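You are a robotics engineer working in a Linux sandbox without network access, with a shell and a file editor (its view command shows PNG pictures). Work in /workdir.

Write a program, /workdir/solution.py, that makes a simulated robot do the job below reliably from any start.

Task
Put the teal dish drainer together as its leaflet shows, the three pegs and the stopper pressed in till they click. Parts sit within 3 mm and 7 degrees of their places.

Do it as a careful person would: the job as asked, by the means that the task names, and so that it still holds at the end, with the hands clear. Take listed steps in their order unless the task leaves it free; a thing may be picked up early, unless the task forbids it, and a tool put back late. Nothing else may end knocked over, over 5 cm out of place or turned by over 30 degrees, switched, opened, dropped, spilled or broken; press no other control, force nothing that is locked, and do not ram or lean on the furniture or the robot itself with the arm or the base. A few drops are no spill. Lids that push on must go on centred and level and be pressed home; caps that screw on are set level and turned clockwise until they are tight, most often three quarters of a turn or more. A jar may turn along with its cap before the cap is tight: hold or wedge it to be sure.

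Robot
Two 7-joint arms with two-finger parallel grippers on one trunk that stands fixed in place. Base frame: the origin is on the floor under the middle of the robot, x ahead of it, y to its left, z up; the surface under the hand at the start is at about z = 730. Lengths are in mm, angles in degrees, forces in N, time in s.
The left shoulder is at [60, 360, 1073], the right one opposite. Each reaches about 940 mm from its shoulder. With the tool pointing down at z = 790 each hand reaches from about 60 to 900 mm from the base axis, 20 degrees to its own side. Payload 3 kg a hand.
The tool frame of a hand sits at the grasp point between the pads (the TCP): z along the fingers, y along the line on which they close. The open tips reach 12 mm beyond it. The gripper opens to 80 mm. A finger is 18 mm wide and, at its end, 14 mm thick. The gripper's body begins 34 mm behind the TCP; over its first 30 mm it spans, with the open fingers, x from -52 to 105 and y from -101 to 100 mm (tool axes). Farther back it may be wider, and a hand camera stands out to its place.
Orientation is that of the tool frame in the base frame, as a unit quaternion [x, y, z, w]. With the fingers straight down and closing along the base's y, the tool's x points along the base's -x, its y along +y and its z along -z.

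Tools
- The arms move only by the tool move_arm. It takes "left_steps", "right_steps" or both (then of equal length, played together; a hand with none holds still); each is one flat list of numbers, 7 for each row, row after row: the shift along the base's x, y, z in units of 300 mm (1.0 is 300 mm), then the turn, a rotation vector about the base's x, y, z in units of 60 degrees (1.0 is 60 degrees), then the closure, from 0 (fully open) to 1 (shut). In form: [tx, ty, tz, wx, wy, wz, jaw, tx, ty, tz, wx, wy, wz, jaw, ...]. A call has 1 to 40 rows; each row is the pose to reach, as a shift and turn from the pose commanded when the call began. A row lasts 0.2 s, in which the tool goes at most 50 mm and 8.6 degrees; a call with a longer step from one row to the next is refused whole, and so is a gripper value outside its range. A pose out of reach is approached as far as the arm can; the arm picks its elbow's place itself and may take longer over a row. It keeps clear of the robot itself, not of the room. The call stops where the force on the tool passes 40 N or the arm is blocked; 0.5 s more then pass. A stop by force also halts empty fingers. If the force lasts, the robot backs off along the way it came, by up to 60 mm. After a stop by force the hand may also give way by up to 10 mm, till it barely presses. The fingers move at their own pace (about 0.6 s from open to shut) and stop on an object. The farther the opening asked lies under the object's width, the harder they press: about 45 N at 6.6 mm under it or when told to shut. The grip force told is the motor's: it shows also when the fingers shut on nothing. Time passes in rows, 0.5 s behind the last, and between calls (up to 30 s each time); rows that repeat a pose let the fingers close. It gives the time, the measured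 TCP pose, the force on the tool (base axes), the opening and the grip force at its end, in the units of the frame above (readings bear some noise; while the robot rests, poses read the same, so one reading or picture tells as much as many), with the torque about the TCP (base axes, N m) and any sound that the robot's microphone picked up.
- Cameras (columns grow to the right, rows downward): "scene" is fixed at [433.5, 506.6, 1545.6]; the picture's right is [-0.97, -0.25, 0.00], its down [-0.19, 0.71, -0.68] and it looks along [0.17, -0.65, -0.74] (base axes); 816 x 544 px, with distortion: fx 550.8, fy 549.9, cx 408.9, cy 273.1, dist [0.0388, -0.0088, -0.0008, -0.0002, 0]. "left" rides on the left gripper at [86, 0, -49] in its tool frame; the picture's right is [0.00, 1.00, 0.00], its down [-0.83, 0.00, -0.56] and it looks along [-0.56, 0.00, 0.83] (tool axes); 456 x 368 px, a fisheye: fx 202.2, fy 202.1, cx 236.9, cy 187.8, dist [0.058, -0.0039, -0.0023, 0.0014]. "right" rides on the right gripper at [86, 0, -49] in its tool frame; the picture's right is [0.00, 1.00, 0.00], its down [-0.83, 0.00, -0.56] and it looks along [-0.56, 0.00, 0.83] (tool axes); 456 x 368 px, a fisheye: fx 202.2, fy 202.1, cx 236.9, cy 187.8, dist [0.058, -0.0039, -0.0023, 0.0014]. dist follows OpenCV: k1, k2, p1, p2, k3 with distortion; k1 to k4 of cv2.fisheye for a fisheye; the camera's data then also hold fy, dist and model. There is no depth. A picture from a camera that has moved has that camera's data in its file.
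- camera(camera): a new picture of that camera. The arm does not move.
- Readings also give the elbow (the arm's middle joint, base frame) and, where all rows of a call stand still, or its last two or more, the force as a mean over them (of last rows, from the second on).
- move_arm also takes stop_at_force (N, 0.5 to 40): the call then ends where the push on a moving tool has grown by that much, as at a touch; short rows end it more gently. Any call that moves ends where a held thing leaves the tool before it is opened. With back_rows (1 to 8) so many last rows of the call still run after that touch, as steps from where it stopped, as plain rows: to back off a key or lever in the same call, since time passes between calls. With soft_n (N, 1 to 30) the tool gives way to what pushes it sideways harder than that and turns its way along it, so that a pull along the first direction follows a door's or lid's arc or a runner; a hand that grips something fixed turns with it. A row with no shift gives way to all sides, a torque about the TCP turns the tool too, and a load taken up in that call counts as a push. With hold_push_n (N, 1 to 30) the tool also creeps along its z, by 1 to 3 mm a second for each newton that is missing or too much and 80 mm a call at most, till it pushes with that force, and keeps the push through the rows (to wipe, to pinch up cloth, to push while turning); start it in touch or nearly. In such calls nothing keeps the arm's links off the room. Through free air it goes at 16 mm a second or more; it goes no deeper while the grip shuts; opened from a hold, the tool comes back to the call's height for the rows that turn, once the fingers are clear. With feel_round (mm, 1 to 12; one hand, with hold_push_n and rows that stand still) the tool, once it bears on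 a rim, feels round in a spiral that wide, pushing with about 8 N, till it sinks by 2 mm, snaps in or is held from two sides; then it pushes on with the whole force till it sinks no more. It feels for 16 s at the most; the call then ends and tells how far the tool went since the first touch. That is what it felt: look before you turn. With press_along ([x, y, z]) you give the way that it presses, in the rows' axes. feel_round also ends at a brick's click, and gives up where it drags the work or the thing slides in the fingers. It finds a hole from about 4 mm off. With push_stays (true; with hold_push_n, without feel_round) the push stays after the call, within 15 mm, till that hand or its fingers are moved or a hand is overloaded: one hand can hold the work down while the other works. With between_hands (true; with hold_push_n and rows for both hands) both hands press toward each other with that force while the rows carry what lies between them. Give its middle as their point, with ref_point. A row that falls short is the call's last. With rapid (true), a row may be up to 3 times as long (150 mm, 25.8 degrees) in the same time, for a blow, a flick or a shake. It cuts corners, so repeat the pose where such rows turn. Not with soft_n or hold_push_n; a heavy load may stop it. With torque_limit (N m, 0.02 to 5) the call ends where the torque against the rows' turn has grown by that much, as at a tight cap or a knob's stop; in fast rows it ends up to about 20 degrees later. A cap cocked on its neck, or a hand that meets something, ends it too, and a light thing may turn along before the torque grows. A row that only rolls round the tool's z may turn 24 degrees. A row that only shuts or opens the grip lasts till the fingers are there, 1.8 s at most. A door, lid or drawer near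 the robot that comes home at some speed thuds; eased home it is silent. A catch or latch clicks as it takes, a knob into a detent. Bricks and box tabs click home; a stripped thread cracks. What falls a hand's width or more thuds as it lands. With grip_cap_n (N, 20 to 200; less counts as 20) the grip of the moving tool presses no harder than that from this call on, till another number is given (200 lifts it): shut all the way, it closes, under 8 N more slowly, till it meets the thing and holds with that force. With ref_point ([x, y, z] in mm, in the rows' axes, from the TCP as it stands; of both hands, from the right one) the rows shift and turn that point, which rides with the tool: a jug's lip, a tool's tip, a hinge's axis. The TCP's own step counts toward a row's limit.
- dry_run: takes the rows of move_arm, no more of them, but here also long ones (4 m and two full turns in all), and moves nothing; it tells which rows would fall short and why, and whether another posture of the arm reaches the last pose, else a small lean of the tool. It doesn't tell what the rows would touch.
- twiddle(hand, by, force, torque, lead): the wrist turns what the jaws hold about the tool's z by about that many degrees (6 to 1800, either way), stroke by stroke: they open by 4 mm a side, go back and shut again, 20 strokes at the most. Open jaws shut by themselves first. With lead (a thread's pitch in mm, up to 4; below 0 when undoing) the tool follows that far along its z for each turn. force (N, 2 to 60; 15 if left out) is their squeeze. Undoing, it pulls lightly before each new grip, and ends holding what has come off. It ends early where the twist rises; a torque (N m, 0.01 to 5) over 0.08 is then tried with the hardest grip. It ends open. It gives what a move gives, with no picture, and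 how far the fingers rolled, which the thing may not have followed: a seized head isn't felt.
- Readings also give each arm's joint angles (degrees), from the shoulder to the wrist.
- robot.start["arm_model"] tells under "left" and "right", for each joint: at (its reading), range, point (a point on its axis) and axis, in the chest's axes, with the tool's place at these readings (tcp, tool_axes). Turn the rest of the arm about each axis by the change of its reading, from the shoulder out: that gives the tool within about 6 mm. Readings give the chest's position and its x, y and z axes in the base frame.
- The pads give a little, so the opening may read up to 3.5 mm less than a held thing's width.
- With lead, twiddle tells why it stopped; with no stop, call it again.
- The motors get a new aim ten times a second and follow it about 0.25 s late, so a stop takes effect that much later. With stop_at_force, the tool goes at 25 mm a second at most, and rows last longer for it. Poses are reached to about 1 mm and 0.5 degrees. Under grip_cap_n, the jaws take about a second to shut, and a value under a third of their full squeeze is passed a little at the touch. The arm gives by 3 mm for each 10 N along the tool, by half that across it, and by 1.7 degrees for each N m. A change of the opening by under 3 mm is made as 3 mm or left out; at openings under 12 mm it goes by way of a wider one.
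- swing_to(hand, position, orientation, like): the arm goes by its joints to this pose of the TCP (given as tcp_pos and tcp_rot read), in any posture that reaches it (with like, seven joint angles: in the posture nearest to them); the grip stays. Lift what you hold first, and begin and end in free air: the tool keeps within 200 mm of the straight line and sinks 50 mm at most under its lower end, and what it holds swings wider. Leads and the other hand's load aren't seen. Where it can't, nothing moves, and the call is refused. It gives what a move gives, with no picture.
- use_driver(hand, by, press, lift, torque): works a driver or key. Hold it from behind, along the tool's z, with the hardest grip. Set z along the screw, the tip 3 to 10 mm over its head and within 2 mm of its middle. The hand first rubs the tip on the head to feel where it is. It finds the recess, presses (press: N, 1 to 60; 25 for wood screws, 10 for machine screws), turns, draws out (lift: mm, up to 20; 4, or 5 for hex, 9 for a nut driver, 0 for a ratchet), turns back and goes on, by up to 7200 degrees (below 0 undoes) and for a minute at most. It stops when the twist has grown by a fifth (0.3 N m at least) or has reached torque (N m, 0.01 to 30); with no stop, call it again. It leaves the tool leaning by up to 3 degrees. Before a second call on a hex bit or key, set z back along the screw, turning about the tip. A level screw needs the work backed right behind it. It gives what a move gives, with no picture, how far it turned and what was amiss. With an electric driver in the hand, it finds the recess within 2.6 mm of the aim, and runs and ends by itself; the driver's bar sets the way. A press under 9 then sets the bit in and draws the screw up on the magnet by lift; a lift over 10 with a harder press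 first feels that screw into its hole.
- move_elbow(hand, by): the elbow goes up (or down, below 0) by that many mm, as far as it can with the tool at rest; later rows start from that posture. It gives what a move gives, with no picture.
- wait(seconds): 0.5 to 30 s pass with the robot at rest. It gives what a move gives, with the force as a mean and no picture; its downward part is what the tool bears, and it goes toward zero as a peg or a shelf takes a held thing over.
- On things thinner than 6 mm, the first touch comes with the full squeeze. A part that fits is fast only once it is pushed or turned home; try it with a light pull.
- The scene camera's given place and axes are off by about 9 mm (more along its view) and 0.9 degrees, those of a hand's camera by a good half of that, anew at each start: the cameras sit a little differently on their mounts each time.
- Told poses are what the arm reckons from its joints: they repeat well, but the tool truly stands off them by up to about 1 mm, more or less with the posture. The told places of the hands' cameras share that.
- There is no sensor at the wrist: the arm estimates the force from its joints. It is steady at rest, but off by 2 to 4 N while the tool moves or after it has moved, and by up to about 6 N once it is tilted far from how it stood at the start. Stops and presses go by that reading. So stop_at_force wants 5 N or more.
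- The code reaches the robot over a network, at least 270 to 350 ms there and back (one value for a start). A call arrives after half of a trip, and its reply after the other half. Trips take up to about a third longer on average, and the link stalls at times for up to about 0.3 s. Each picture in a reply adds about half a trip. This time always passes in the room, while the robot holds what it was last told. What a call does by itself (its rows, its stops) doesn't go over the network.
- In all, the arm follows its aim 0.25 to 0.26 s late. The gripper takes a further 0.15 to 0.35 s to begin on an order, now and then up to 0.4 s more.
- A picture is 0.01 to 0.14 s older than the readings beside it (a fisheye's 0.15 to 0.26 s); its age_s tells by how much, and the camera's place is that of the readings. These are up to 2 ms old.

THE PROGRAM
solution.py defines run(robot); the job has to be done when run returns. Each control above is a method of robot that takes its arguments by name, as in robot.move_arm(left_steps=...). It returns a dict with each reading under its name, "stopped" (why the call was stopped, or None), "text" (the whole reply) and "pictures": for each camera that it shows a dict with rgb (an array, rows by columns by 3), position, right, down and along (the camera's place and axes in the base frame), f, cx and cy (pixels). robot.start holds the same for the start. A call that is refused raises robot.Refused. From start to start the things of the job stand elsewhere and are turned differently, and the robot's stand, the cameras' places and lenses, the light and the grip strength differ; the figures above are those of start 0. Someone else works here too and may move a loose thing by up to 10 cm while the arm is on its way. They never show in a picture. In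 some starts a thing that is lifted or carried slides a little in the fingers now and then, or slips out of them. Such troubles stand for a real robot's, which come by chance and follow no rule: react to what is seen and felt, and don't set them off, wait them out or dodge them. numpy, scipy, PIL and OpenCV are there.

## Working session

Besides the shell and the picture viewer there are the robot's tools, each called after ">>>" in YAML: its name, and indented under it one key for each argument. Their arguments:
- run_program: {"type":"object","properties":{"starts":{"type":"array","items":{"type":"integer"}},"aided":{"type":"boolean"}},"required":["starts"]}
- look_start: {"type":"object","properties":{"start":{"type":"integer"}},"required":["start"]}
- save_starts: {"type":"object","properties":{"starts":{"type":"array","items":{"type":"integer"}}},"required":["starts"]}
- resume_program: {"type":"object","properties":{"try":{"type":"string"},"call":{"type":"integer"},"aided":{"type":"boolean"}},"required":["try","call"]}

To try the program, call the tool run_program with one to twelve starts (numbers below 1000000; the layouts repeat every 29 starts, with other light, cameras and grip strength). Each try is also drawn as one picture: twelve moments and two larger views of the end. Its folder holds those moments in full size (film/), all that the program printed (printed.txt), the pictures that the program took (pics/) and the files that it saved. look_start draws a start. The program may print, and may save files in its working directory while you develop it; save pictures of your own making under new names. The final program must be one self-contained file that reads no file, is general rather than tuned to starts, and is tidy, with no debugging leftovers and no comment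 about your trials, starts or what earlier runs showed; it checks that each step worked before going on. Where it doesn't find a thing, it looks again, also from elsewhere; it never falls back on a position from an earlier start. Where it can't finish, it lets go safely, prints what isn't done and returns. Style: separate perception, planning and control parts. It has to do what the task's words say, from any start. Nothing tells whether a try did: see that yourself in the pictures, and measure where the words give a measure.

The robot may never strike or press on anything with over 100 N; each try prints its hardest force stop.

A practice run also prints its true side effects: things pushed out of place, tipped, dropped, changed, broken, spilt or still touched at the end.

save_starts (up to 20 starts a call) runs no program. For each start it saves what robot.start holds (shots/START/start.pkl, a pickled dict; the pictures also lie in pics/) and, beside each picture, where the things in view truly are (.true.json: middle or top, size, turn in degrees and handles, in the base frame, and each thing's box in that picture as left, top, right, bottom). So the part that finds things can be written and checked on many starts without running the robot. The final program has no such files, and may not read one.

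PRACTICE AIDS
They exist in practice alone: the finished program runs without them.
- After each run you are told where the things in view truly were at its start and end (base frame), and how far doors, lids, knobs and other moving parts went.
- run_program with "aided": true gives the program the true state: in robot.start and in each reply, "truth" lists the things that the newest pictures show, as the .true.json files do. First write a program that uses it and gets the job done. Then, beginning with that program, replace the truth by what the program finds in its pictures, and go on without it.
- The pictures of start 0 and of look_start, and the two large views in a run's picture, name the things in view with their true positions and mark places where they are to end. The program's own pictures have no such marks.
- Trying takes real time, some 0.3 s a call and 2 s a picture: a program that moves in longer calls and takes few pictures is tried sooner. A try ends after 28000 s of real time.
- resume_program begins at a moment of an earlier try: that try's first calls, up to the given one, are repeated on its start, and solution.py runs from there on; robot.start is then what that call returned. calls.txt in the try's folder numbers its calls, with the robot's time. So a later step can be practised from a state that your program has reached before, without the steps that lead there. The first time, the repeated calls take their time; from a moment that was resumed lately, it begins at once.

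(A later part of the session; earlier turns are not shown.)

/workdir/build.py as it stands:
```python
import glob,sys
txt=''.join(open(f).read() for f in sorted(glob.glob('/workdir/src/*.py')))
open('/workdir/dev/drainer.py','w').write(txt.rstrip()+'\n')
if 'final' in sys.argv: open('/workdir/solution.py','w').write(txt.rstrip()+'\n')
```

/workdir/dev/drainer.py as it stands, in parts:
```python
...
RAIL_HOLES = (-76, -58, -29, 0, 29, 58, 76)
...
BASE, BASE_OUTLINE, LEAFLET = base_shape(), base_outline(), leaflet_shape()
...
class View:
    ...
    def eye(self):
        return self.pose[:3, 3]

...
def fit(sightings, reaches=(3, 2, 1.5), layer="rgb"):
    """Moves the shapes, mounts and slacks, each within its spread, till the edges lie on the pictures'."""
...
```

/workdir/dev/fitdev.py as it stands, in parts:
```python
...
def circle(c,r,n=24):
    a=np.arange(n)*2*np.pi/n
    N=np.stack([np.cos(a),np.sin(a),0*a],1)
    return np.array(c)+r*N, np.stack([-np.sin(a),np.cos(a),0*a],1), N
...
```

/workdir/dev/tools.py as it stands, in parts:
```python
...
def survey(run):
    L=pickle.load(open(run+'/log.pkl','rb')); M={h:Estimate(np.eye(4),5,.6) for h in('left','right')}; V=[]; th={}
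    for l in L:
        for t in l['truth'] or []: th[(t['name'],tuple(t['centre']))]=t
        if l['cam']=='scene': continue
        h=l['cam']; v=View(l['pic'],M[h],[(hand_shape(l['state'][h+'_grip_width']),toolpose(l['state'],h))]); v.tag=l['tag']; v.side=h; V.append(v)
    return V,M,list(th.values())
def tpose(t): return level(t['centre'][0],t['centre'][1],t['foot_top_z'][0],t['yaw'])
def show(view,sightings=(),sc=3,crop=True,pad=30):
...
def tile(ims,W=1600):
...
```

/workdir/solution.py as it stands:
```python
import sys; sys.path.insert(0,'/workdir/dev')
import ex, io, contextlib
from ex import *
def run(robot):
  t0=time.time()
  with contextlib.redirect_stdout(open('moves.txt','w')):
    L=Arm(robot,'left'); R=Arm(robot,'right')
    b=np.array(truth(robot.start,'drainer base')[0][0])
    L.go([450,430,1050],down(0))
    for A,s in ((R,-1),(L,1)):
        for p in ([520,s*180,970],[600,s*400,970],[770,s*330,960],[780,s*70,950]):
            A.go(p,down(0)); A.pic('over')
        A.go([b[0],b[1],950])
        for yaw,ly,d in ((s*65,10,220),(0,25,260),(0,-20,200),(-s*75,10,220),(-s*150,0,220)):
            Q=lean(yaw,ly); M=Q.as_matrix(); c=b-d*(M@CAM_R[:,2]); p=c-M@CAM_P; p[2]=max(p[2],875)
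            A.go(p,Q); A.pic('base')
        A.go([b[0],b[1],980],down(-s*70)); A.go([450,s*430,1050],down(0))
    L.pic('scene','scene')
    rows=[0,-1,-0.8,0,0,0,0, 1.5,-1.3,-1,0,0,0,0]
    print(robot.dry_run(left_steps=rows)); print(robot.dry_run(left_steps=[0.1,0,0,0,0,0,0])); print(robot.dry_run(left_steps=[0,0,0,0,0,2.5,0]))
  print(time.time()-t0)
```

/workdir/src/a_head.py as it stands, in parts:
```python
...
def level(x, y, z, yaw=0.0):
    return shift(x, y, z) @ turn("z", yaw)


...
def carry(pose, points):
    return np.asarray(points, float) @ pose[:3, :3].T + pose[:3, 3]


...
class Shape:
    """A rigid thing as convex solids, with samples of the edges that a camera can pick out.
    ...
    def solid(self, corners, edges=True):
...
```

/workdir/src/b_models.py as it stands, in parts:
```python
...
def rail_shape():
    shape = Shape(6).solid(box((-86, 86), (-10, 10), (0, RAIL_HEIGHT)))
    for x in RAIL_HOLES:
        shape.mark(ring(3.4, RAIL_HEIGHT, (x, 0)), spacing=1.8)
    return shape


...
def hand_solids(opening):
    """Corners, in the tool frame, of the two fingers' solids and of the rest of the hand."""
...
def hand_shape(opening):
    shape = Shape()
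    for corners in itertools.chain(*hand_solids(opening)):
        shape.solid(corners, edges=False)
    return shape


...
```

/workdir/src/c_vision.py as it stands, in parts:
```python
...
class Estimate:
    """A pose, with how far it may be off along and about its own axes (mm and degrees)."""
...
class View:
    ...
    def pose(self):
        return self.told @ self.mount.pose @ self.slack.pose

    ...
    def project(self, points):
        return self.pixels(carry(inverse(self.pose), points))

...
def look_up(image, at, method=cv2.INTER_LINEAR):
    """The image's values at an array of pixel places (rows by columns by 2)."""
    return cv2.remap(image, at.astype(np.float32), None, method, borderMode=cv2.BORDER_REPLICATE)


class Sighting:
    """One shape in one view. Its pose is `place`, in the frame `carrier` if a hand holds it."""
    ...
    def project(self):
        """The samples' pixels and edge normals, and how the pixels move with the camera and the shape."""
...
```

```bash
cd /workdir && cat src/a_head.py src/b_models.py
```

```text
"""Assembles the teal dish drainer in the order of its leaflet.

The file has five parts: geometry, the models of the kit and the hand, perception (pictures to poses),
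planning (poses to grasps and routes), and control (moves, and the job itself).
Lengths are in mm and poses are 4 x 4 matrices in the robot's base frame, unless a name says otherwise.
"""
import itertools
from dataclasses import dataclass, field
from functools import cached_property

import cv2
import numpy as np
from scipy import ndimage
from scipy.spatial import ConvexHull
from scipy.spatial.transform import Rotation


# ======================================================================================================
# Geometry
# ======================================================================================================

UP = np.array([0.0, 0.0, 1.0])


def unit(vectors):
    vectors = np.asarray(vectors, float)
    return vectors / (np.linalg.norm(vectors, axis=-1, keepdims=True) + 1e-12)


def frame(position=(0, 0, 0), axes=np.eye(3)):
    pose = np.eye(4)
    pose[:3, :3], pose[:3, 3] = axes, position
    return pose


def shift(x=0.0, y=0.0, z=0.0):
    return frame((x, y, z))


def turn(axis, degrees):
    """A turn about 'x', 'y', 'z' or a given direction."""
    axis = np.eye(3)["xyz".index(axis)] if isinstance(axis, str) else unit(axis)
    return frame(axes=cv2.Rodrigues(axis * np.radians(degrees))[0])


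def level(x, y, z, yaw=0.0):
    return shift(x, y, z) @ turn("z", yaw)


def nudge(delta):
    """The pose for a small change: a shift, then a rotation vector in radians."""
    return frame(delta[:3], cv2.Rodrigues(np.array(delta[3:], float))[0])


def inverse(pose):
    return frame(-pose[:3, :3].T @ pose[:3, 3], pose[:3, :3].T)


def carry(pose, points):
    return np.asarray(points, float) @ pose[:3, :3].T + pose[:3, 3]


def yaw_of(pose):
    return np.degrees(np.arctan2(pose[1, 0], pose[0, 0]))


def tilt_of(pose):
    return np.degrees(np.arccos(np.clip(pose[2, 2], -1, 1)))


def wrap(degrees, period=360):
    return (degrees + period / 2) % period - period / 2


def rotation_between(start, goal):
    """The rotation vector, in degrees about the base's axes, that turns one pose into the other."""
    return Rotation.from_matrix(goal[:3, :3] @ start[:3, :3].T).as_rotvec(degrees=True)


def gap(a, b):
    return float(np.linalg.norm(a[:3, 3] - b[:3, 3]))


def grid(*axes):
    return np.stack(np.meshgrid(*axes, indexing="ij"), -1).reshape(-1, len(axes))


def box(xs, ys, zs):
    return grid(xs, ys, zs).astype(float)


def ring(radius, z, centre=(0, 0), count=32):
    angles = np.arange(count) * 2 * np.pi / count
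    return np.column_stack([centre[0] + radius * np.cos(angles), centre[1] + radius * np.sin(angles),
                            np.full(count, float(z))])


def lathe(profile, centre=(0, 0), count=32):
    """Corners of a solid of revolution, from (radius, z) pairs."""
    return np.vstack([ring(radius, z, centre, count) for radius, z in profile])


def rounded_rectangle(half_x, half_y, radius, z):
    angles = np.radians(np.arange(0, 360, 90)[:, None] + np.linspace(0, 90, 5)).ravel()
    signs = np.repeat([[1, 1], [-1, 1], [-1, -1], [1, -1]], 5, axis=0)
    xy = signs * [half_x - radius, half_y - radius] + radius * np.column_stack([np.cos(angles), np.sin(angles)])
    return np.column_stack([xy, np.full(len(xy), float(z))])


def plate(half_outline, thickness):
    """Corners of an upright plate, from the (x, z) outline of its right half."""
    return np.array([(side * x, face * thickness / 2, z)
                     for x, z in half_outline for side in (-1, 1) for face in (-1, 1)])


def along_line(corners, spacing):
    """Evenly spread points on a polyline, with the index of the stretch that each lies on."""
    ends = np.concatenate([[0], np.cumsum(np.linalg.norm(np.diff(corners, axis=0), axis=1))])
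    count = max(1, round(ends[-1] / spacing))
    at = (np.arange(count) + 0.5) * ends[-1] / count
    points = np.column_stack([np.interp(at, ends, corners[:, k]) for k in range(3)])
    return points, np.searchsorted(ends, at) - 1


class Solid:
    """A convex solid."""

    def __init__(self, corners):
        self.hull = ConvexHull(corners)
        self.corners = self.hull.points[self.hull.vertices]
        self.planes = np.unique(self.hull.equations.round(5), axis=0)
        self.middle = (self.corners.min(0) + self.corners.max(0)) / 2
        self.radius = np.linalg.norm(self.corners - self.middle, axis=1).max()

    def edges(self):
        """Each edge as its two ends and the normals of the faces that meet there."""
        normals = self.hull.equations[:, :3]
        for face, (corners, neighbours) in enumerate(zip(self.hull.simplices, self.hull.neighbors)):
            for k, other in enumerate(neighbours):
                if other > face and normals[face] @ normals[other] < 0.99999:
                    start, end = self.hull.points[np.delete(corners, k)]
                    yield start, end, normals[face], normals[other]

    def skin(self, spacing):
        """Points all over the surface."""
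        points = [self.corners]
        for a, b, c in self.hull.points[self.hull.simplices]:
            count = int(np.linalg.norm([b - a, c - a, c - b], axis=1).max() / spacing * 2) + 2
            share = grid(*[np.linspace(0, 1, count)] * 2)
            points.append(a + share[share.sum(1) < 1.001] @ np.array([b - a, c - a]))
        points = np.vstack(points)
        points = points[np.argsort(-np.abs(points - self.middle).sum(1))]
        return points[np.unique(np.round(points / spacing), axis=0, return_index=True)[1]]

    def hides(self, eye, points, grow):
        """Which of the points lie in or behind the solid, grown by a margin, as seen from the eye."""
        rays = points - eye
        nearest = np.clip(rays @ (self.middle - eye) / (rays * rays).sum(1), 0, 1)
        close = np.linalg.norm(eye + nearest[:, None] * rays - self.middle, axis=1) < self.radius + 2 * abs(grow)
        if close.any():
            outside = self.planes[:, :3] @ eye + self.planes[:, 3] - grow
            rate = rays[close] @ self.planes[:, :3].T + 1e-9
            share = -outside / rate
            close[close] = np.where(rate < 0, share, 0).max(1) < np.where(rate > 0, share, 1).min(1).clip(max=1)
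        return close


class Shape:
    """A rigid thing as convex solids, with samples of the edges that a camera can pick out.

    A sample is a row of point, tangent, the normals of the two faces that meet there, and a flag
    for creases; an edge that is no crease shows only where it forms the outline.
    """

    def __init__(self, spacing=4.0):
        self.spacing = spacing
        self.solids = []
        self.samples = np.zeros((0, 13))

    def solid(self, corners, edges=True):
        self.solids.append(Solid(corners))
        owed = 0.0
        for start, end, first, second in self.solids[-1].edges() if edges else ():
            crease = first @ second < 0.8
            length = np.linalg.norm(end - start)
            if crease and length < self.spacing:
                owed += length
                if owed < self.spacing:
                    continue
                owed -= self.spacing
            self._add(along_line(np.array([start, end]), self.spacing)[0], unit(end - start), first, second, crease)
        return self

    def mark(self, corners, wall=0, spacing=None, closed=True):
        """A level edge, counterclockwise. It shows from above (wall 0), or only where the wall that
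        belongs to it is seen: one that faces outward (1) or inward (-1)."""
        corners = np.vstack([corners, corners[:1]]) if closed else np.array(corners, float)
        points, stretch = along_line(corners, spacing or self.spacing)
        tangents = unit(np.diff(corners, axis=0))[stretch]
        facing = unit(wall * np.cross(tangents, UP) - 0.08 * UP) if wall else UP
        self._add(points, tangents, facing, facing, True)
        return self

    def _add(self, points, tangents, first, second, crease):
        columns = [np.broadcast_to(column, points.shape) for column in (points, tangents, first, second)]
        self.samples = np.vstack([self.samples, np.column_stack(columns + [np.full(len(points), crease)])])

    @cached_property
    def corners(self):
        return np.vstack([solid.corners for solid in self.solids])

    @cached_property
    def skin(self):
        return np.vstack([solid.skin(2.0) for solid in self.solids])

    @cached_property
    def coarse_skin(self):
        return np.vstack([solid.skin(6.0) for solid in self.solids])

    def hides(self, eye, points, grow):
        hidden = np.zeros(len(points), bool)
        for solid in self.solids:
            hidden |= solid.hides(eye, points, grow)
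        return hidden

    def shown(self, eye):
        """The edge samples that can be seen from the eye."""
        sight = unit(eye - self.samples[:, :3])
        first, second = (sight * self.samples[:, 6:9]).sum(1), (sight * self.samples[:, 9:12]).sum(1)
        outline = (first > 0) != (second > 0)
        samples = self.samples[outline | ((self.samples[:, 12] > 0) & (np.minimum(first, second) > 0.06))]
        lifted = samples[:, :3] + 0.4 * unit(samples[:, 6:9] + samples[:, 9:12])
        return samples[~self.hides(eye, lifted, -0.1)]


# ======================================================================================================
# Models of the kit and the hand. A part's frame lies in the middle of its underside, z up.
# ======================================================================================================

FLOOR = 7.5
RAIL_HEIGHT = 18.0
RAIL_HOLES = (-76, -58, -29, 0, 29, 58, 76)
RAIL_PLACES = ((-52, 72), (-52, -8))
SOCKETS = ((-112, -66), (-40, -66), (32, -66))
SOCKET_TOP = 20.7
DRAIN, DRAIN_TOP = (112, -74), 12.9
POT_PLACE, CUP_PLACE, FENCE_TOP = (100, -18), (100, 58), 14.4
PINS = tuple((x + end, y) for x, y in RAIL_PLACES for end in (RAIL_HOLES[0], RAIL_HOLES[-1]))


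def base_outline():
    return Shape(8).mark(rounded_rectangle(147.7, 102.8, 13.3, 20.1), wall=-1)


def base_shape():
    shape = base_outline().solid(box((-148, 148), (-103, 103), (0, FLOOR - 0.5)), edges=False)
    for side in (-1, 1):
        shape.solid(box((side * 144, side * 147), (-92, 92), (0, 19.5)), edges=False)
        shape.solid(box((-137, 137), (side * 99, side * 102), (0, 19.5)), edges=False)
    for centre, bore, radius, top in [(at, 5.5, 10.7, SOCKET_TOP) for at in SOCKETS] + [(DRAIN, 8.6, 13.1, DRAIN_TOP)]:
        shape.solid(lathe([(radius - 0.6, FLOOR), (radius - 0.6, top - 0.5)], centre, 12), edges=False)
        shape.mark(ring(bore, top, centre), wall=-1 if centre == DRAIN else 0, spacing=2.2)
        shape.mark(ring(radius, top, centre), wall=1, spacing=3).mark(ring(radius, FLOOR, centre), wall=1, spacing=3)
    for z in (FLOOR, FENCE_TOP):
        shape.mark(ring(24.1, z, POT_PLACE), wall=-1, spacing=5).mark(ring(26.5, z, POT_PLACE), wall=1, spacing=5)
    for half, wall in ((30.1, -1), (32.8, 1)):
        for side in (-1, 1):
            fence = side * np.array([(13, -half), (half, -half), (half, half), (13, half)]) + CUP_PLACE
            shape.mark(np.column_stack([fence, np.full(4, FLOOR)]), wall=wall, spacing=5, closed=False)
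    for pin in PINS:
        shape.solid(lathe([(2.2, FLOOR), (2.2, 17)], pin, 8), edges=False)
        shape.mark(ring(2.7, FLOOR, pin), wall=1, spacing=1.7)
    return shape


def rail_shape():
    shape = Shape(6).solid(box((-86, 86), (-10, 10), (0, RAIL_HEIGHT)))
    for x in RAIL_HOLES:
        shape.mark(ring(3.4, RAIL_HEIGHT, (x, 0)), spacing=1.8)
    return shape


def divider_shape():
    arc = [(52 * np.cos(a), 35 + 48 * np.sin(a)) for a in np.linspace(0, np.pi / 2, 13)]
    shape = Shape(4).solid(plate([(52, 15)] + arc, 6))
    for x in (-40, 40):
        shape.solid(lathe([(2, 0), (3, 1.5), (3, 15)], (x, 0), 12))
    return shape


def peg_shape():
    dome = [(7 * np.cos(a), 88 + 7 * np.sin(a)) for a in np.radians([0, 25, 50, 75])]
    return Shape(3).solid(lathe([(7, 14)] + dome, count=24)).solid(lathe([(5, 0), (5, 14)], count=24))


def stopper_shape():
    return Shape(2).solid(lathe([(12, 7), (12, 18)])).solid(lathe([(8, 0), (8, 7)]))


def pot_shape():
    return Shape(3).solid(lathe([(23, 0), (23, 60)], count=48)).mark(ring(20.5, 60), spacing=3)


def cup_shape():
    walls = np.vstack([rounded_rectangle(29, 29, 5, z) for z in (0, 85)])
    return Shape(4).solid(walls).mark(rounded_rectangle(26.5, 26.5, 2.5, 85))


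def partition_shape():
    return Shape(3).solid(plate([(22, 0), (25, 5), (25, 88), (15, 100)], 3))


def block_shape(half_x, half_y, height):
    return Shape(6).solid(box((-half_x, half_x), (-half_y, half_y), (0, height)))


def leaflet_shape():
    """The leaflet on its stand; its foot runs along x, and it leans back toward y."""
    return Shape(12).solid([(x, y, z) for x in (-210, 210) for y, z in ((0, 0), (193, 265), (193, 0))])


def hand_solids(opening):
    """Corners, in the tool frame, of the two fingers' solids and of the rest of the hand."""
    fingers = []
    for side in (-1, 1):
        def across(near, far):
            return side * (opening / 2 + near), side * (opening / 2 + far)
        fingers.append(box((-9, 9), across(0, 14), (-7, 11.5)))
        fingers.append(np.vstack([box((-9, 9), across(7, 14), (-7,)), box((-10.5, 10.5), across(11, 25.5), (-21, -36))]))
    rest = [np.vstack([box((-19, 19), (-97, 97), (-34,)), box((-23, 23), (-101, 101), (-42,)),
                       box((-31, 31), (-101, 101), (-112,))]),
            box((-53, -20), (-17, 17), (-83, -44)),
            np.array([(x, y, -z) for x, z in ((100, 48), (115, 69), (94, 84), (74, 61)) for y in (-17, 17)]),
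            np.vstack([box((85,), (-6, 6), (-66, -79)), box((25,), (-6, 6), (-88, -101))]),
            lathe([(47, -104), (47, -260)], count=12),
            box((-40, 40), (-96, 96), (-162, -112))]
    return fingers, rest


def hand_shape(opening):
    shape = Shape()
    for corners in itertools.chain(*hand_solids(opening)):
        shape.solid(corners, edges=False)
    return shape


BASE, BASE_OUTLINE, LEAFLET = base_shape(), base_outline(), leaflet_shape()
```

```bash
cd /workdir && cat src/c_vision.py dev/tools.py /tmp/t1.py dev/ex.py
```

```text
# ======================================================================================================
# Perception: cameras, and fitting a shape's edges to pictures
# ======================================================================================================

LENS_CIRCLE = np.radians(60)
EDGE_NOISE = 0.7
WEAKEST_EDGE = 0.025


class Estimate:
    """A pose, with how far it may be off along and about its own axes (mm and degrees)."""

    def __init__(self, pose, shifts=(0, 0, 0), turns=(0, 0, 0)):
        self.pose = pose.copy()
        self.spread = np.concatenate([np.broadcast_to(shifts, 3), np.radians(np.broadcast_to(turns, 3))]) + 1e-7
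        self.moved = np.zeros(6)

    def move(self, delta):
        self.pose = self.pose @ nudge(delta)
        self.moved += delta


class View:
    """A picture from a hand's camera. Its true place is the told one, corrected by the camera's mount
    and by the slack of the arm's own reckoning."""

    def __init__(self, picture, mount, hands):
        self.picture, self.mount, self.hands = picture, mount, hands
        axes = np.column_stack([picture[name] for name in ("right", "down", "along")])
        self.told = frame(picture["position"], Rotation.from_matrix(axes).as_matrix())
        self.slack = Estimate(np.eye(4))
        self.rgb = cv2.GaussianBlur(picture["rgb"].astype(np.float32), (0, 0), 0.7)

    @property
    def pose(self):
        return self.told @ self.mount.pose @ self.slack.pose

    @property
    def eye(self):
        return self.pose[:3, 3]

    def pixels(self, local):
        """Where points, given in the camera's frame, appear."""
        data = self.picture
        off_axis = np.hypot(local[..., 0], local[..., 1]) + 1e-9
        angle = np.arctan2(off_axis, local[..., 2])
        scale = angle * np.polyval([*data["dist"][::-1], 1], angle ** 2) / off_axis
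        return local[..., :2] * scale[..., None] * [data["f"], data["fy"]] + [data["cx"], data["cy"]]

    def project(self, points):
        return self.pixels(carry(inverse(self.pose), points))

    def sees(self, points, blockers=(), hand_margin=1.5):
        """Which points are in the picture and hidden neither by a hand nor by a (shape, pose) blocker."""
        local = carry(inverse(self.pose), points)
        at = self.pixels(local)
        height, width = self.rgb.shape[:2]
        seen = (unit(local)[:, 2] > np.cos(LENS_CIRCLE)) & (at > 3).all(1) & (at < [width - 4, height - 4]).all(1)
        for things, grow in ((self.hands, hand_margin), (blockers, 0.7)):
            for shape, pose in things:
                back = inverse(pose)
                seen[seen] = ~shape.hides(carry(back, self.eye), carry(back, points[seen]), grow)
        return seen

    @cached_property
    def teal(self):
        red, green, blue = np.moveaxis(self.rgb, -1, 0)
        return np.clip((np.minimum(green, blue * 1.2) - red) / (green + 15) * 5 + 0.5, 0, 1)

    @cached_property
    def slopes(self):
        """Products of the colour's slopes along rows and columns, relative to the brightness."""
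        smooth = cv2.GaussianBlur(self.rgb, (0, 0), 0.8)
        scale = 8 * (cv2.GaussianBlur(smooth, (0, 0), 3).mean(2, keepdims=True) + 20)
        dx, dy = cv2.Sobel(smooth, -1, 1, 0) / scale, cv2.Sobel(smooth, -1, 0, 1) / scale
        return np.dstack([(dx * dx).sum(2), 2 * (dx * dy).sum(2), (dy * dy).sum(2)])


def look_up(image, at, method=cv2.INTER_LINEAR):
    """The image's values at an array of pixel places (rows by columns by 2)."""
    return cv2.remap(image, at.astype(np.float32), None, method, borderMode=cv2.BORDER_REPLICATE)


class Sighting:
    """One shape in one view. Its pose is `place`, in the frame `carrier` if a hand holds it."""

    def __init__(self, view, shape, place, blockers=(), carrier=np.eye(4), hand_margin=1.5):
        self.view, self.shape, self.place = view, shape, place
        self.blockers, self.carrier, self.hand_margin = blockers, carrier, hand_margin
        self.select()

    @property
    def to_camera(self):
        return inverse(self.view.pose) @ self.carrier @ self.place.pose

    def select(self):
        pose = self.carrier @ self.place.pose
        samples = self.shape.shown(carry(inverse(pose), self.view.eye))
        samples = samples[self.view.sees(carry(pose, samples[:, :3]), self.blockers, self.hand_margin)]
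        self.points, self.tangents = samples[:, :3], samples[:, 3:6]

    def project(self):
        """The samples' pixels and edge normals, and how the pixels move with the camera and the shape."""
        relative = self.to_camera
        local = carry(relative, self.points)
        at = self.view.pixels(local)
        slope = (self.view.pixels(local[:, None] + 0.01 * np.eye(3)) - at[:, None]).transpose(0, 2, 1) / 0.01
        own_slope = slope @ relative[:3, :3]
        tangent = unit(np.einsum("nik,nk->ni", own_slope, self.tangents))
        by_camera = -np.concatenate([slope, np.cross(local[:, None], slope)], 2)
        by_shape = np.concatenate([own_slope, np.cross(self.points[:, None], own_slope)], 2)
        return at, tangent[:, ::-1] * [1, -1], by_camera, by_shape

    def match(self, reach, layer="rgb"):
        """Finds, within `reach` pixels across each sample, the edge that the picture shows."""
        at, self.normals = self.project()[:2]
        steps = np.arange(-reach - 1, reach + 1.01, 0.5)
        line = at[:, None] + steps[:, None] * self.normals[:, None]
        aside = self.normals[:, None, ::-1] * [0.7, -0.7]
        image = getattr(self.view, layer)
        colour = sum(look_up(image, line + k * aside, cv2.INTER_CUBIC) for k in (-1, 0, 1)) / 3
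        if layer == "rgb":
            rise = np.linalg.norm(colour[:, 2:] - colour[:, :-2], axis=2) / (colour.mean((1, 2)) + 20)[:, None]
        else:
            rise = np.abs(colour[:, 2:] - colour[:, :-2])
        before, here, after, steps = rise[:, :-2], rise[:, 1:-1], rise[:, 2:], steps[2:-2]
        merit = here * (here >= after) * (here > before) * np.exp(-(steps / reach) ** 2)
        best = np.arange(len(at)), merit.argmax(1)
        bend = np.minimum(before[best] - 2 * here[best] + after[best], -1e-9)
        self.offsets = steps[best[1]] + 0.25 * np.clip((before[best] - after[best]) / bend, -1, 1)
        self.found = at + self.offsets[:, None] * self.normals
        strength = here[best] * (merit[best] > 0)
        self.weights = np.clip(strength / WEAKEST_EDGE - 1, 0, 3) / 3


def fit(sightings, reaches=(3, 2, 1.5), layer="rgb"):
    """Moves the shapes, mounts and slacks, each within its spread, till the edges lie on the pictures'."""
    unknowns = list({id(e): e for s in sightings for e in (s.place, s.view.mount, s.view.slack)}.values())
    span = {id(e): slice(6 * k, 6 * k + 6) for k, e in enumerate(unknowns)}
    spread = np.concatenate([e.spread for e in unknowns])
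    for reach in reaches:
        for sighting in sightings:
            sighting.select()
        active = [s for s in sightings if len(s.points)]
        for sighting in active:
            sighting.match(reach, layer)
        for tolerance in (0.5 * reach, 0.3 * reach, 0.3 * reach):
            normal = np.eye(len(spread))
            pull = -np.concatenate([e.moved for e in unknowns]) / spread
            for s in active:
                at, _, by_camera, by_shape = s.project()
                miss = ((s.found - at) * s.normals).sum(1)
                weight = s.weights / (1 + (miss / tolerance) ** 2) / max(EDGE_NOISE, tolerance) ** 2
                columns = np.r_[span[id(s.place)], span[id(s.view.mount)], span[id(s.view.slack)]]
                rows = np.einsum("ni,nik->nk", s.normals, np.concatenate([by_shape, by_camera, by_camera], 2))
                rows = rows * spread[columns]
                normal[np.ix_(columns, columns)] += rows.T @ (rows * weight[:, None])
                pull[columns] += rows.T @ (weight * miss)
            delta = np.linalg.solve(normal, pull) * spread
            for estimate in unknowns:
                estimate.move(delta[span[id(estimate)]])
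    return support(sightings)


def support(sightings):
    """The share of the shapes' edges that the pictures bear out."""
    shares = []
    for sighting in sightings:
        if len(sighting.points):
            sighting.match(2.5)
            shares.append(np.sqrt(sighting.weights) * np.exp(-(sighting.offsets / 1.0) ** 2))
    shares = np.concatenate(shares + [np.zeros(8)])
    return float(shares.mean())


def search(sightings, deltas):
    """Moves the sightings' common shape by the one of the small changes that brings most edges to bear."""
    merit = np.zeros(len(deltas))
    total = sum(len(s.points) for s in sightings)
    for sighting in sightings:
        if len(sighting.points):
            every = slice(None, None, max(1, total // 500))
            at, normals, _, by_shape = (array[every] for array in sighting.project())
            moved = at[:, None] + (by_shape @ deltas.T).transpose(0, 2, 1)
            slopes = look_up(sighting.view.slopes, moved)
            across = np.column_stack([normals[:, 0] ** 2, normals.prod(1), normals[:, 1] ** 2])
            across = np.einsum("ndk,nk->nd", slopes, across)
            strength = np.sqrt(np.maximum(2 * across - slopes[..., 0] - slopes[..., 2], 0))
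            merit += (strength / (strength + 0.06)).sum(0) * every.step
    sightings[0].place.move(deltas[merit.argmax()])
    return merit.max() / (total + 8)


def changes(**ranges):
    """All combinations of small changes; each of x, y, z, rx, ry, rz is given as (limit, step)."""
    axes = []
    for name in ("x", "y", "z", "rx", "ry", "rz"):
        limit, step = ranges.get(name, (0, 1))
        values = np.arange(-(limit // step), limit // step + 1) * step
        axes.append(np.radians(values) if name[0] == "r" else values)
    return grid(*axes)


import sys,pickle,time; sys.path.insert(0,'/workdir/dev')
from drainer import *
np.set_printoptions(precision=2,suppress=True,linewidth=160)
def toolpose(st,h): return frame(st[h+'_tcp_pos'],Rotation.from_quat(st[h+'_tcp_rot']).as_matrix())
def survey(run):
    L=pickle.load(open(run+'/log.pkl','rb')); M={h:Estimate(np.eye(4),5,.6) for h in('left','right')}; V=[]; th={}
    for l in L:
        for t in l['truth'] or []: th[(t['name'],tuple(t['centre']))]=t
        if l['cam']=='scene': continue
        h=l['cam']; v=View(l['pic'],M[h],[(hand_shape(l['state'][h+'_grip_width']),toolpose(l['state'],h))]); v.tag=l['tag']; v.side=h; V.append(v)
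    return V,M,list(th.values())
def tpose(t): return level(t['centre'][0],t['centre'][1],t['foot_top_z'][0],t['yaw'])
def show(view,sightings=(),sc=3,crop=True,pad=30):
    im=view.picture['rgb'][:,:,::-1].astype(float); im=(255*(im/np.percentile(im,99.8)).clip(0,1)**.8).astype(np.uint8)
    im=cv2.resize(im,None,fx=sc,fy=sc,interpolation=cv2.INTER_CUBIC); Q=[]
    for s in sightings:
        s.select()
        if not len(s.points): continue
        s.match(2.5); q=(s.project()[0]+.5)*sc-.5; Q.append(q)
        for u,w,o in zip(q,s.weights,s.offsets): cv2.circle(im,(int(u[0]*8),int(u[1]*8)),8,(0,255,0) if w>.1 and abs(o)<.8 else (0,0,255),-1,cv2.LINE_AA,3)
    if crop and Q:
        q=np.vstack(Q); a=np.maximum(q.min(0)-pad,0).astype(int); b=(q.max(0)+pad).astype(int); im=im[a[1]:b[1],a[0]:b[0]]
    return im[::-1,::-1].copy()
def tile(ims,W=1600):
    rows=[];cur=[];x=0
    for im in ims:
        if x+im.shape[1]>W and cur: rows.append(cur);cur=[];x=0
        cur.append(im[:,:W]);x+=im.shape[1]
    rows.append(cur); out=[]
    for r in rows:
        h=max(i.shape[0] for i in r); o=np.zeros((h,W,3),np.uint8); x=0
        for i in r: o[:i.shape[0],x:x+i.shape[1]]=i; x+=i.shape[1]
        out.append(o)
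    return np.vstack(out)
from tools import *
for s in range(100,110):
    V,M,T=survey(f'runs/008_start{s}'); t0=time.time()
    tb=[t for t in T if t['name']=='drainer base'][0]; p=tpose(tb)@level(6,-5,0,2)
    B=Estimate(p,(20,20,2),(.05,.05,10))
    S=[Sighting(v,BASE_OUTLINE,B,hand_margin=8) for v in V]
    fit(S,(20,12,8,4),'teal')
    for v in V: v.slack=Estimate(np.eye(4),.3,.05)
    S=[Sighting(v,BASE,B) for v in V]
    sup=fit(S,(3,2,1.5,1.5))
    f=lambda e:np.r_[e.moved[:3],np.degrees(e.moved[3:])]
    print(s,round(sup,2),B.pose[:3,3]-tpose(tb)[:3,3],round(wrap(yaw_of(B.pose)-tb['yaw']),2),f(M['left']),f(M['right']),np.std([f(v.slack) for v in V],0),round(time.time()-t0,1))
    pickle.dump((B.pose,{h:M[h].pose for h in M},[v.slack.pose for v in V]),open(f'/tmp/cal{s}.pkl','wb'))
import numpy as np, pickle, time, os, sys
from scipy.spatial.transform import Rotation as Rot
CAM_P=np.array([86,0,-49.]); CAM_R=np.array([[0,1,0],[-0.8277,0,-0.5612],[-0.5612,0,0.8277]]).T
LOG=[]
def down(yaw): return Rot.from_euler('z',yaw,degrees=True)*Rot.from_quat([0,1,0,0])
class Arm:
    def __init__(s,robot,h):
        s.r=robot; s.h=h; s.p=np.array(robot.start[h+'_tcp_pos']); s.R=Rot.from_quat(robot.start[h+'_tcp_rot']); s.j=0; s.o=robot.start
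    def go(s,p,R=None,j=None,v=45,hold=1,**kw):
        j=s.j if j is None else j
        R=s.R if R is None else R
        d=np.array(p)-s.p; w=(R*s.R.inv()).as_rotvec(degrees=True)
        n=int(max(np.linalg.norm(d)/v,np.linalg.norm(w)/8))+1
        rows=[]
        for i in range(1,n+1): rows+=list(d*i/n/300)+list(w*i/n/60)+[j]
        rows+=rows[-7:]*hold
        o=s.r.move_arm(**{s.h+'_steps':[float(x) for x in rows]},**kw)
        s.p=np.array(p,float); s.R=R; s.j=j
        m=np.array(o[s.h+'_tcp_pos'])
        if o['stopped'] or np.linalg.norm(m-s.p)>4 or kw.get('hold_push_n'):
            s.p=m; s.R=Rot.from_quat(o[s.h+'_tcp_rot'])
        extra={k:v for k,v in o.items() if not k.startswith(('left','right','chest')) and k not in('text','truth','pictures','stopped','time_s')}
        print(s.h,'to',np.round(p,1),'got',m,'F',o[s.h+'_wrist_force'],'w',o[s.h+'_grip_width'],o[s.h+'_finger_force'],o['stopped'],extra)
        s.o=o
        return o
    def look(s,target,dirn,dist,up=(0,0,1)):
        a=np.array(dirn,float); a/=np.linalg.norm(a)
        dn=np.array(up,float); dn-=a*(dn@a); dn/=np.linalg.norm(dn)
        C=np.column_stack([np.cross(dn,a),dn,a])
        R=C@CAM_R.T
        c=np.array(target)-a*dist
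        return s.go(c-R@CAM_P,Rot.from_matrix(R))
    def pic(s,tag='',cam=None):
        cam=cam or s.h
        o=s.r.camera(camera=cam)
        LOG.append(dict(tag=tag,cam=cam,pic=o['pictures'][cam],truth=o.get('truth'),state={k:v for k,v in s.o.items() if k not in('pictures','truth','text')}))
        pickle.dump(LOG,open('log.pkl','wb'))
        return o
def lean(yaw,ly=0,lx=0):
    return Rot.from_euler('z',yaw,degrees=True)*Rot.from_euler('yx',[-ly,lx],degrees=True)*Rot.from_quat([0,1,0,0])
def jaw(w): return 1-w/80
def exact(A,p,R=None):
    A.go(p,R,hold=2)
def truth(o,name): return [(t['centre'],t['yaw'],t['tilt']) for t in o['truth'] if t['name']==name]
```

```bash
cd /workdir && python3 build.py && PYTHONPATH=dev:$PYTHONPATH python3 /tmp/t1.py
```

```text
100 0.45 [-3.17 -6.29 -0.04] 1.49 [-0.39  3.92 -1.37  1.08  0.51 -0.01] [-0.8  -0.22 -0.06  0.21  0.15 -0.53] [0.25 0.36 0.17 0.05 0.03 0.02] 0.2
101 0.28 [-5.47  4.75 -0.62] 1.98 [-2.37  2.27  0.14  0.5   0.81  0.24] [ 0.34 -2.22 -1.63 -0.45  0.05 -0.15] [0.22 0.24 0.11 0.03 0.03 0.03] 0.2
102 0.37 [ 2.26 -6.48  0.67] 1.21 [ 3.   -1.57 -1.83 -0.19 -0.59 -0.12] [ 3.5  -1.09 -1.52 -0.17 -0.93  0.13] [0.17 0.27 0.12 0.04 0.03 0.02] 0.2
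103 0.29 [-5.02  5.49  1.53] 1.71 [ 0.02 -1.74 -1.53 -0.57 -0.09 -0.06] [ 0.23  1.76 -1.13  0.05  0.   -0.44] [0.14 0.26 0.1  0.03 0.02 0.02] 0.2
104 0.35 [-5.29 -3.43 -0.15] 1.71 [-1.13 -0.02 -2.94 -0.09  0.33  0.29] [ 4.19 -0.08 -1.62 -0.02 -0.95 -0.26] [0.19 0.19 0.1  0.03 0.03 0.03] 0.2
105 0.34 [-4.36  5.68 -1.66] 1.24 [ 0.8  -6.08  1.69 -1.29 -0.25  0.05] [ 1.81  0.11 -0.81  0.29 -0.31  0.42] [0.18 0.27 0.12 0.04 0.03 0.02] 0.2
106 0.34 [-4.93  4.29  0.06] 1.94 [-1.02  2.03 -0.52  0.56  0.11  0.25] [ 2.49  0.71  0.   -0.04 -0.26 -0.1 ] [0.18 0.22 0.11 0.03 0.03 0.02] 0.2
107 0.39 [-4.67 -4.54  2.57] 1.71 [-2.53  1.1  -2.44 -0.3   0.4  -0.12] [-0.5  -0.24 -1.83 -0.69 -0.08  0.02] [0.28 0.28 0.23 0.04 0.06 0.03] 0.2
108 0.29 [ 6.05 -3.46 -0.14] 1.36 [ 2.08 -2.43  0.38 -0.68 -0.48  0.4 ] [ 1.16 -1.78 -0.75 -0.51 -0.12 -0.17] [0.19 0.3  0.15 0.05 0.03 0.03] 0.2
109 0.37 [-3.4  -6.26  0.21] 1.01 [ 2.62  0.99 -0.52  0.38 -0.48 -0.12] [ 2.05  2.76 -0.13  0.39 -0.43 -0.08] [0.25 0.39 0.28 0.06 0.04 0.04] 0.2
```

View /workdir/start0/pics/000_scene.png

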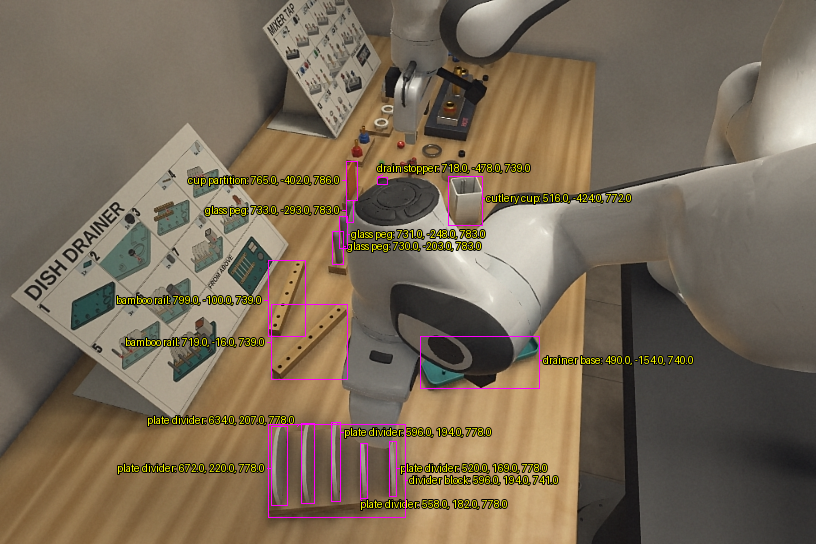

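```bash
cd /workdir && cat > /tmp/t2.py <<'E'
from tools import *
V,M,T=survey('runs/008_start100')
tb=[t for t in T if t['name']=='drainer base'][0]; p=tpose(tb)@level(6,-5,0,2)
B=Estimate(p,(20,20,2),(.05,.05,10))
S=[Sighting(v,BASE_OUTLINE,B,hand_margin=8) for v in V]
print([len(s.points) for s in S],[v.tag for v in V], len(BASE_OUTLINE.samples))
for r in (20,12,8,4):
    fit(S,(r,),'teal'); print(B.moved, np.mean(np.concatenate([s.weights for s in S if len(s.points)])))
S=[Sighting(v,BASE,B) for v in V]
cv2.imwrite('v/a.png',tile([show(s.view,[s],2) for s in S[6:14]]))
E
PYTHONPATH=dev:$PYTHONPATH python3 /tmp/t2.py
```

```text
[0, 0, 0, 0, 0, 0, 0, 0, 0, 0, 0, 0, 0, 0, 0, 0, 0, 0] ['over', 'over', 'over', 'over', 'base', 'base', 'base', 'base', 'base', 'over', 'over', 'over', 'over', 'base', 'base', 'base', 'base', 'base'] 122Traceback (most recent call last):
  File "/tmp/t2.py", line 8, in <module>
    fit(S,(r,),'teal'); print(B.moved, np.mean(np.concatenate([s.weights for s in S if len(s.points)])))
                                               ~~~~~~~~~~~~~~^^^^^^^^^^^^^^^^^^^^^^^^^^^^^^^^^^^^^^^^^
ValueError: need at least one array to concatenate
```

```bash
cd /workdir && python3 - <<'E'
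s=open('src/a_head.py').read()
s=s.replace("""        if close.any():
            outside = self.planes[:, :3] @ eye + self.planes[:, 3] - grow
            rate""","""        outside = self.planes[:, :3] @ eye + self.planes[:, 3] - grow
        close &= outside.max() > 0
        if close.any():
            rate""")
open('src/a_head.py','w').write(s)
s=open('src/b_models.py').read()
s=s.replace('''def hand_shape(opening):
    shape = Shape()
    for corners in itertools.chain(*hand_solids(opening)):
        shape.solid(corners, edges=False)
    return shape
''','''def hand_shape(opening, own_view=False):
    """The hand; its own camera sees no more of it than the fingers and the palm."""
    fingers, rest = hand_solids(opening)
    shape = Shape()
    for corners in fingers + (rest[:1] if own_view else rest):
        shape.solid(corners, edges=False)
    return shape
''')
open('src/b_models.py','w').write(s)
s=open('dev/tools.py').read()
s=s.replace("hand_shape(l['state'][h+'_grip_width'])","hand_shape(l['state'][h+'_grip_width'],True)")
open('dev/tools.py','w').write(s)
E
python3 build.py; cat > py <<'E'
#!/bin/bash
cd /workdir; PYTHONPATH=/workdir/dev:$PYTHONPATH exec python3 "$@"
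E
chmod +x py; ./py /tmp/t2.py; ./py /tmp/t1.py
```

```text
[43, 41, 30, 71, 86, 86, 92, 88, 70, 42, 41, 0, 63, 88, 86, 91, 88, 64] ['over', 'over', 'over', 'over', 'base', 'base', 'base', 'base', 'base', 'over', 'over', 'over', 'over', 'base', 'base', 'base', 'base', 'base'] 122
[-5.85  5.86  1.85  0.   -0.   -0.03] 0.9985772
[-5.92  6.02  1.84  0.   -0.   -0.03] 0.9994127
[-5.92  6.01  1.84  0.   -0.   -0.03] 0.9986156
[-5.91  6.02  1.51  0.   -0.   -0.03] 0.99752474
100 0.89 [0.83 0.45 0.24] 0.34 [ 1.97 -2.08  3.94  0.2   0.43 -0.42] [ 3.91 -6.2  -1.82 -0.71  0.29 -0.19] [0.29 0.18 0.19 0.02 0.04 0.03] 0.3
101 0.87 [ 0.08  0.56 -0.46] -0.15 [ 6.9  -9.78  2.05  0.28  0.11  0.18] [-0.51  0.04 -2.62 -0.58  0.2   0.1 ] [0.17 0.18 0.17 0.02 0.02 0.02] 0.3
102 0.91 [-0.12 -0.7   0.35] -0.55 [-0.59 -3.68 -8.13 -0.39  0.47  0.24] [-2.29 -0.23 -0.37 -0.38  0.03 -0.2 ] [0.07 0.1  0.13 0.02 0.01 0.01] 0.3
103 0.9 [0.5  0.2  0.07] -0.45 [-3.32  2.49  7.49  0.32 -0.16  0.14] [  3.41   0.58 -12.37  -0.17   0.04  -0.38] [0.14 0.15 0.16 0.03 0.02 0.02] 0.3
104 0.89 [0.94 0.39 0.09] 0.28 [ 3.    4.75 -7.71  0.1   0.19  0.59] [ 1.81  0.46  0.73 -0.5  -0.43 -0.27] [0.1  0.18 0.2  0.02 0.02 0.02] 0.3
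105 0.87 [ 0.09  0.62 -0.04] -0.02 [-7.71  3.7  -3.94  0.04 -0.17 -0.09] [-0.03  1.75 -4.91 -0.24 -0.14 -0.45] [0.21 0.17 0.18 0.03 0.03 0.02] 0.3
106 0.88 [ 0.59 -0.87 -0.76] -0.39 [-1.36  0.42  0.44  0.11 -0.03 -0.08] [ 3.34  5.76  2.26  0.4  -0.24  0.5 ] [0.2  0.1  0.13 0.01 0.03 0.01] 0.3
107 0.9 [-1.18  0.45 -0.27] 0.37 [-1.01  4.32  6.39 -0.19 -0.31 -0.29] [-1.09  3.94  4.83 -0.44 -0.01  0.17] [0.1  0.23 0.1  0.02 0.02 0.02] 0.3
108 0.87 [-0.84  0.16 -0.95] 0.01 [ 1.87  5.01 -3.42 -0.1   0.06 -0.15] [-1.81 -3.67 -0.37  0.04 -0.41 -0.14] [0.27 0.26 0.1  0.03 0.04 0.02] 0.3
109 0.88 [ 0.91 -0.04  0.2 ] 0.06 [-2.79 -5.65 -0.96  0.1  -0.05  0.13] [ 1.55  3.93 10.58  0.17 -0.11 -0.19] [0.11 0.13 0.12 0.02 0.02 0.02] 0.3
```

```bash
cd /workdir && cat >> dev/tools.py <<'E'
def calibrated(run):
    V,M,T=survey(run)
    tb=[t for t in T if t['name']=='drainer base'][0]
    B=Estimate(tpose(tb),(20,20,2),(.05,.05,10))
    fit([Sighting(v,BASE_OUTLINE,B,hand_margin=8) for v in V],(20,12,8,4),'teal')
    for v in V: v.slack=Estimate(np.eye(4),.3,.05)
    fit([Sighting(v,BASE,B) for v in V],(3,2,1.5,1.5))
    for v in V: v.slack=Estimate(v.slack.pose)
    for h in M: M[h].spread[:]=1e-7; M[h].moved[:]=0
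    return V,M,T,B
def ortho(v,pose,xs,ys,z,res=.25):
    X=np.arange(xs[0],xs[1],res);Y=np.arange(ys[1],ys[0],-res)
    P=np.dstack([*np.meshgrid(X,Y),np.full((len(Y),len(X)),z)])
    im=look_up(v.picture['rgb'].astype(np.float32),v.project(carry(pose,P)),cv2.INTER_CUBIC)
    return (255*(im/np.percentile(im,99.8)).clip(0,1)**.8).astype(np.uint8)[:,:,::-1]
E
cat > /tmp/t3.py <<'E'
from tools import *
R=rail_shape(); ims=[]
for s in (100,103,105,109):
    V,M,T,B=calibrated(f'runs/008_start{s}')
    for t in [t for t in T if t['name']=='bamboo rail'][:1]:
        e=Estimate(tpose(t),(5,5,1),(.01,.01,5))
        S=[Sighting(v,R,e) for v in V]
        print(s,t,fit(S),e.moved)
        best=sorted([x for x in S if len(x.points)>100],key=lambda x:np.linalg.norm(x.view.eye-e.pose[:3,3]))[:2]
        for x in best:
            im=ortho(x.view,e.pose,(-100,100),(-15,15),18,.125)
            for h in RAIL_HOLES: cv2.circle(im,(int((h+100)*8),120),27,(0,255,0),1)
            ims.append(im)
cv2.imwrite('v/a.png',tile(ims[:6]))
E
./py /tmp/t3.py
```

```text
100 {'name': 'bamboo rail', 'centre': [452.0, 55.0, 739.0], 'size': [172.0, 20.0, 18.0], 'yaw': 92.0, 'tilt': 0, 'foot_top_z': [730.0, 748.0]} 0.7702587831524919 [-0.35 -1.24  0.17 -0.    0.    0.  ]Traceback (most recent call last):
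  File "/tmp/t3.py", line 12, in <module>
    for h in RAIL_HOLES: cv2.circle(im,(int((h+100)*8),120),27,(0,255,0),1)
                         ~~~~~~~~~~^^^^^^^^^^^^^^^^^^^^^^^^^^^^^^^^^^^^^^^^
cv2.error: OpenCV(4.12.0) :-1: error: (-5:Bad argument) in function 'circle'
> Overload resolution failed:
>  - Layout of the output array img is incompatible with cv::Mat
>  - Expected Ptr<cv::UMat> for argument 'img'
```

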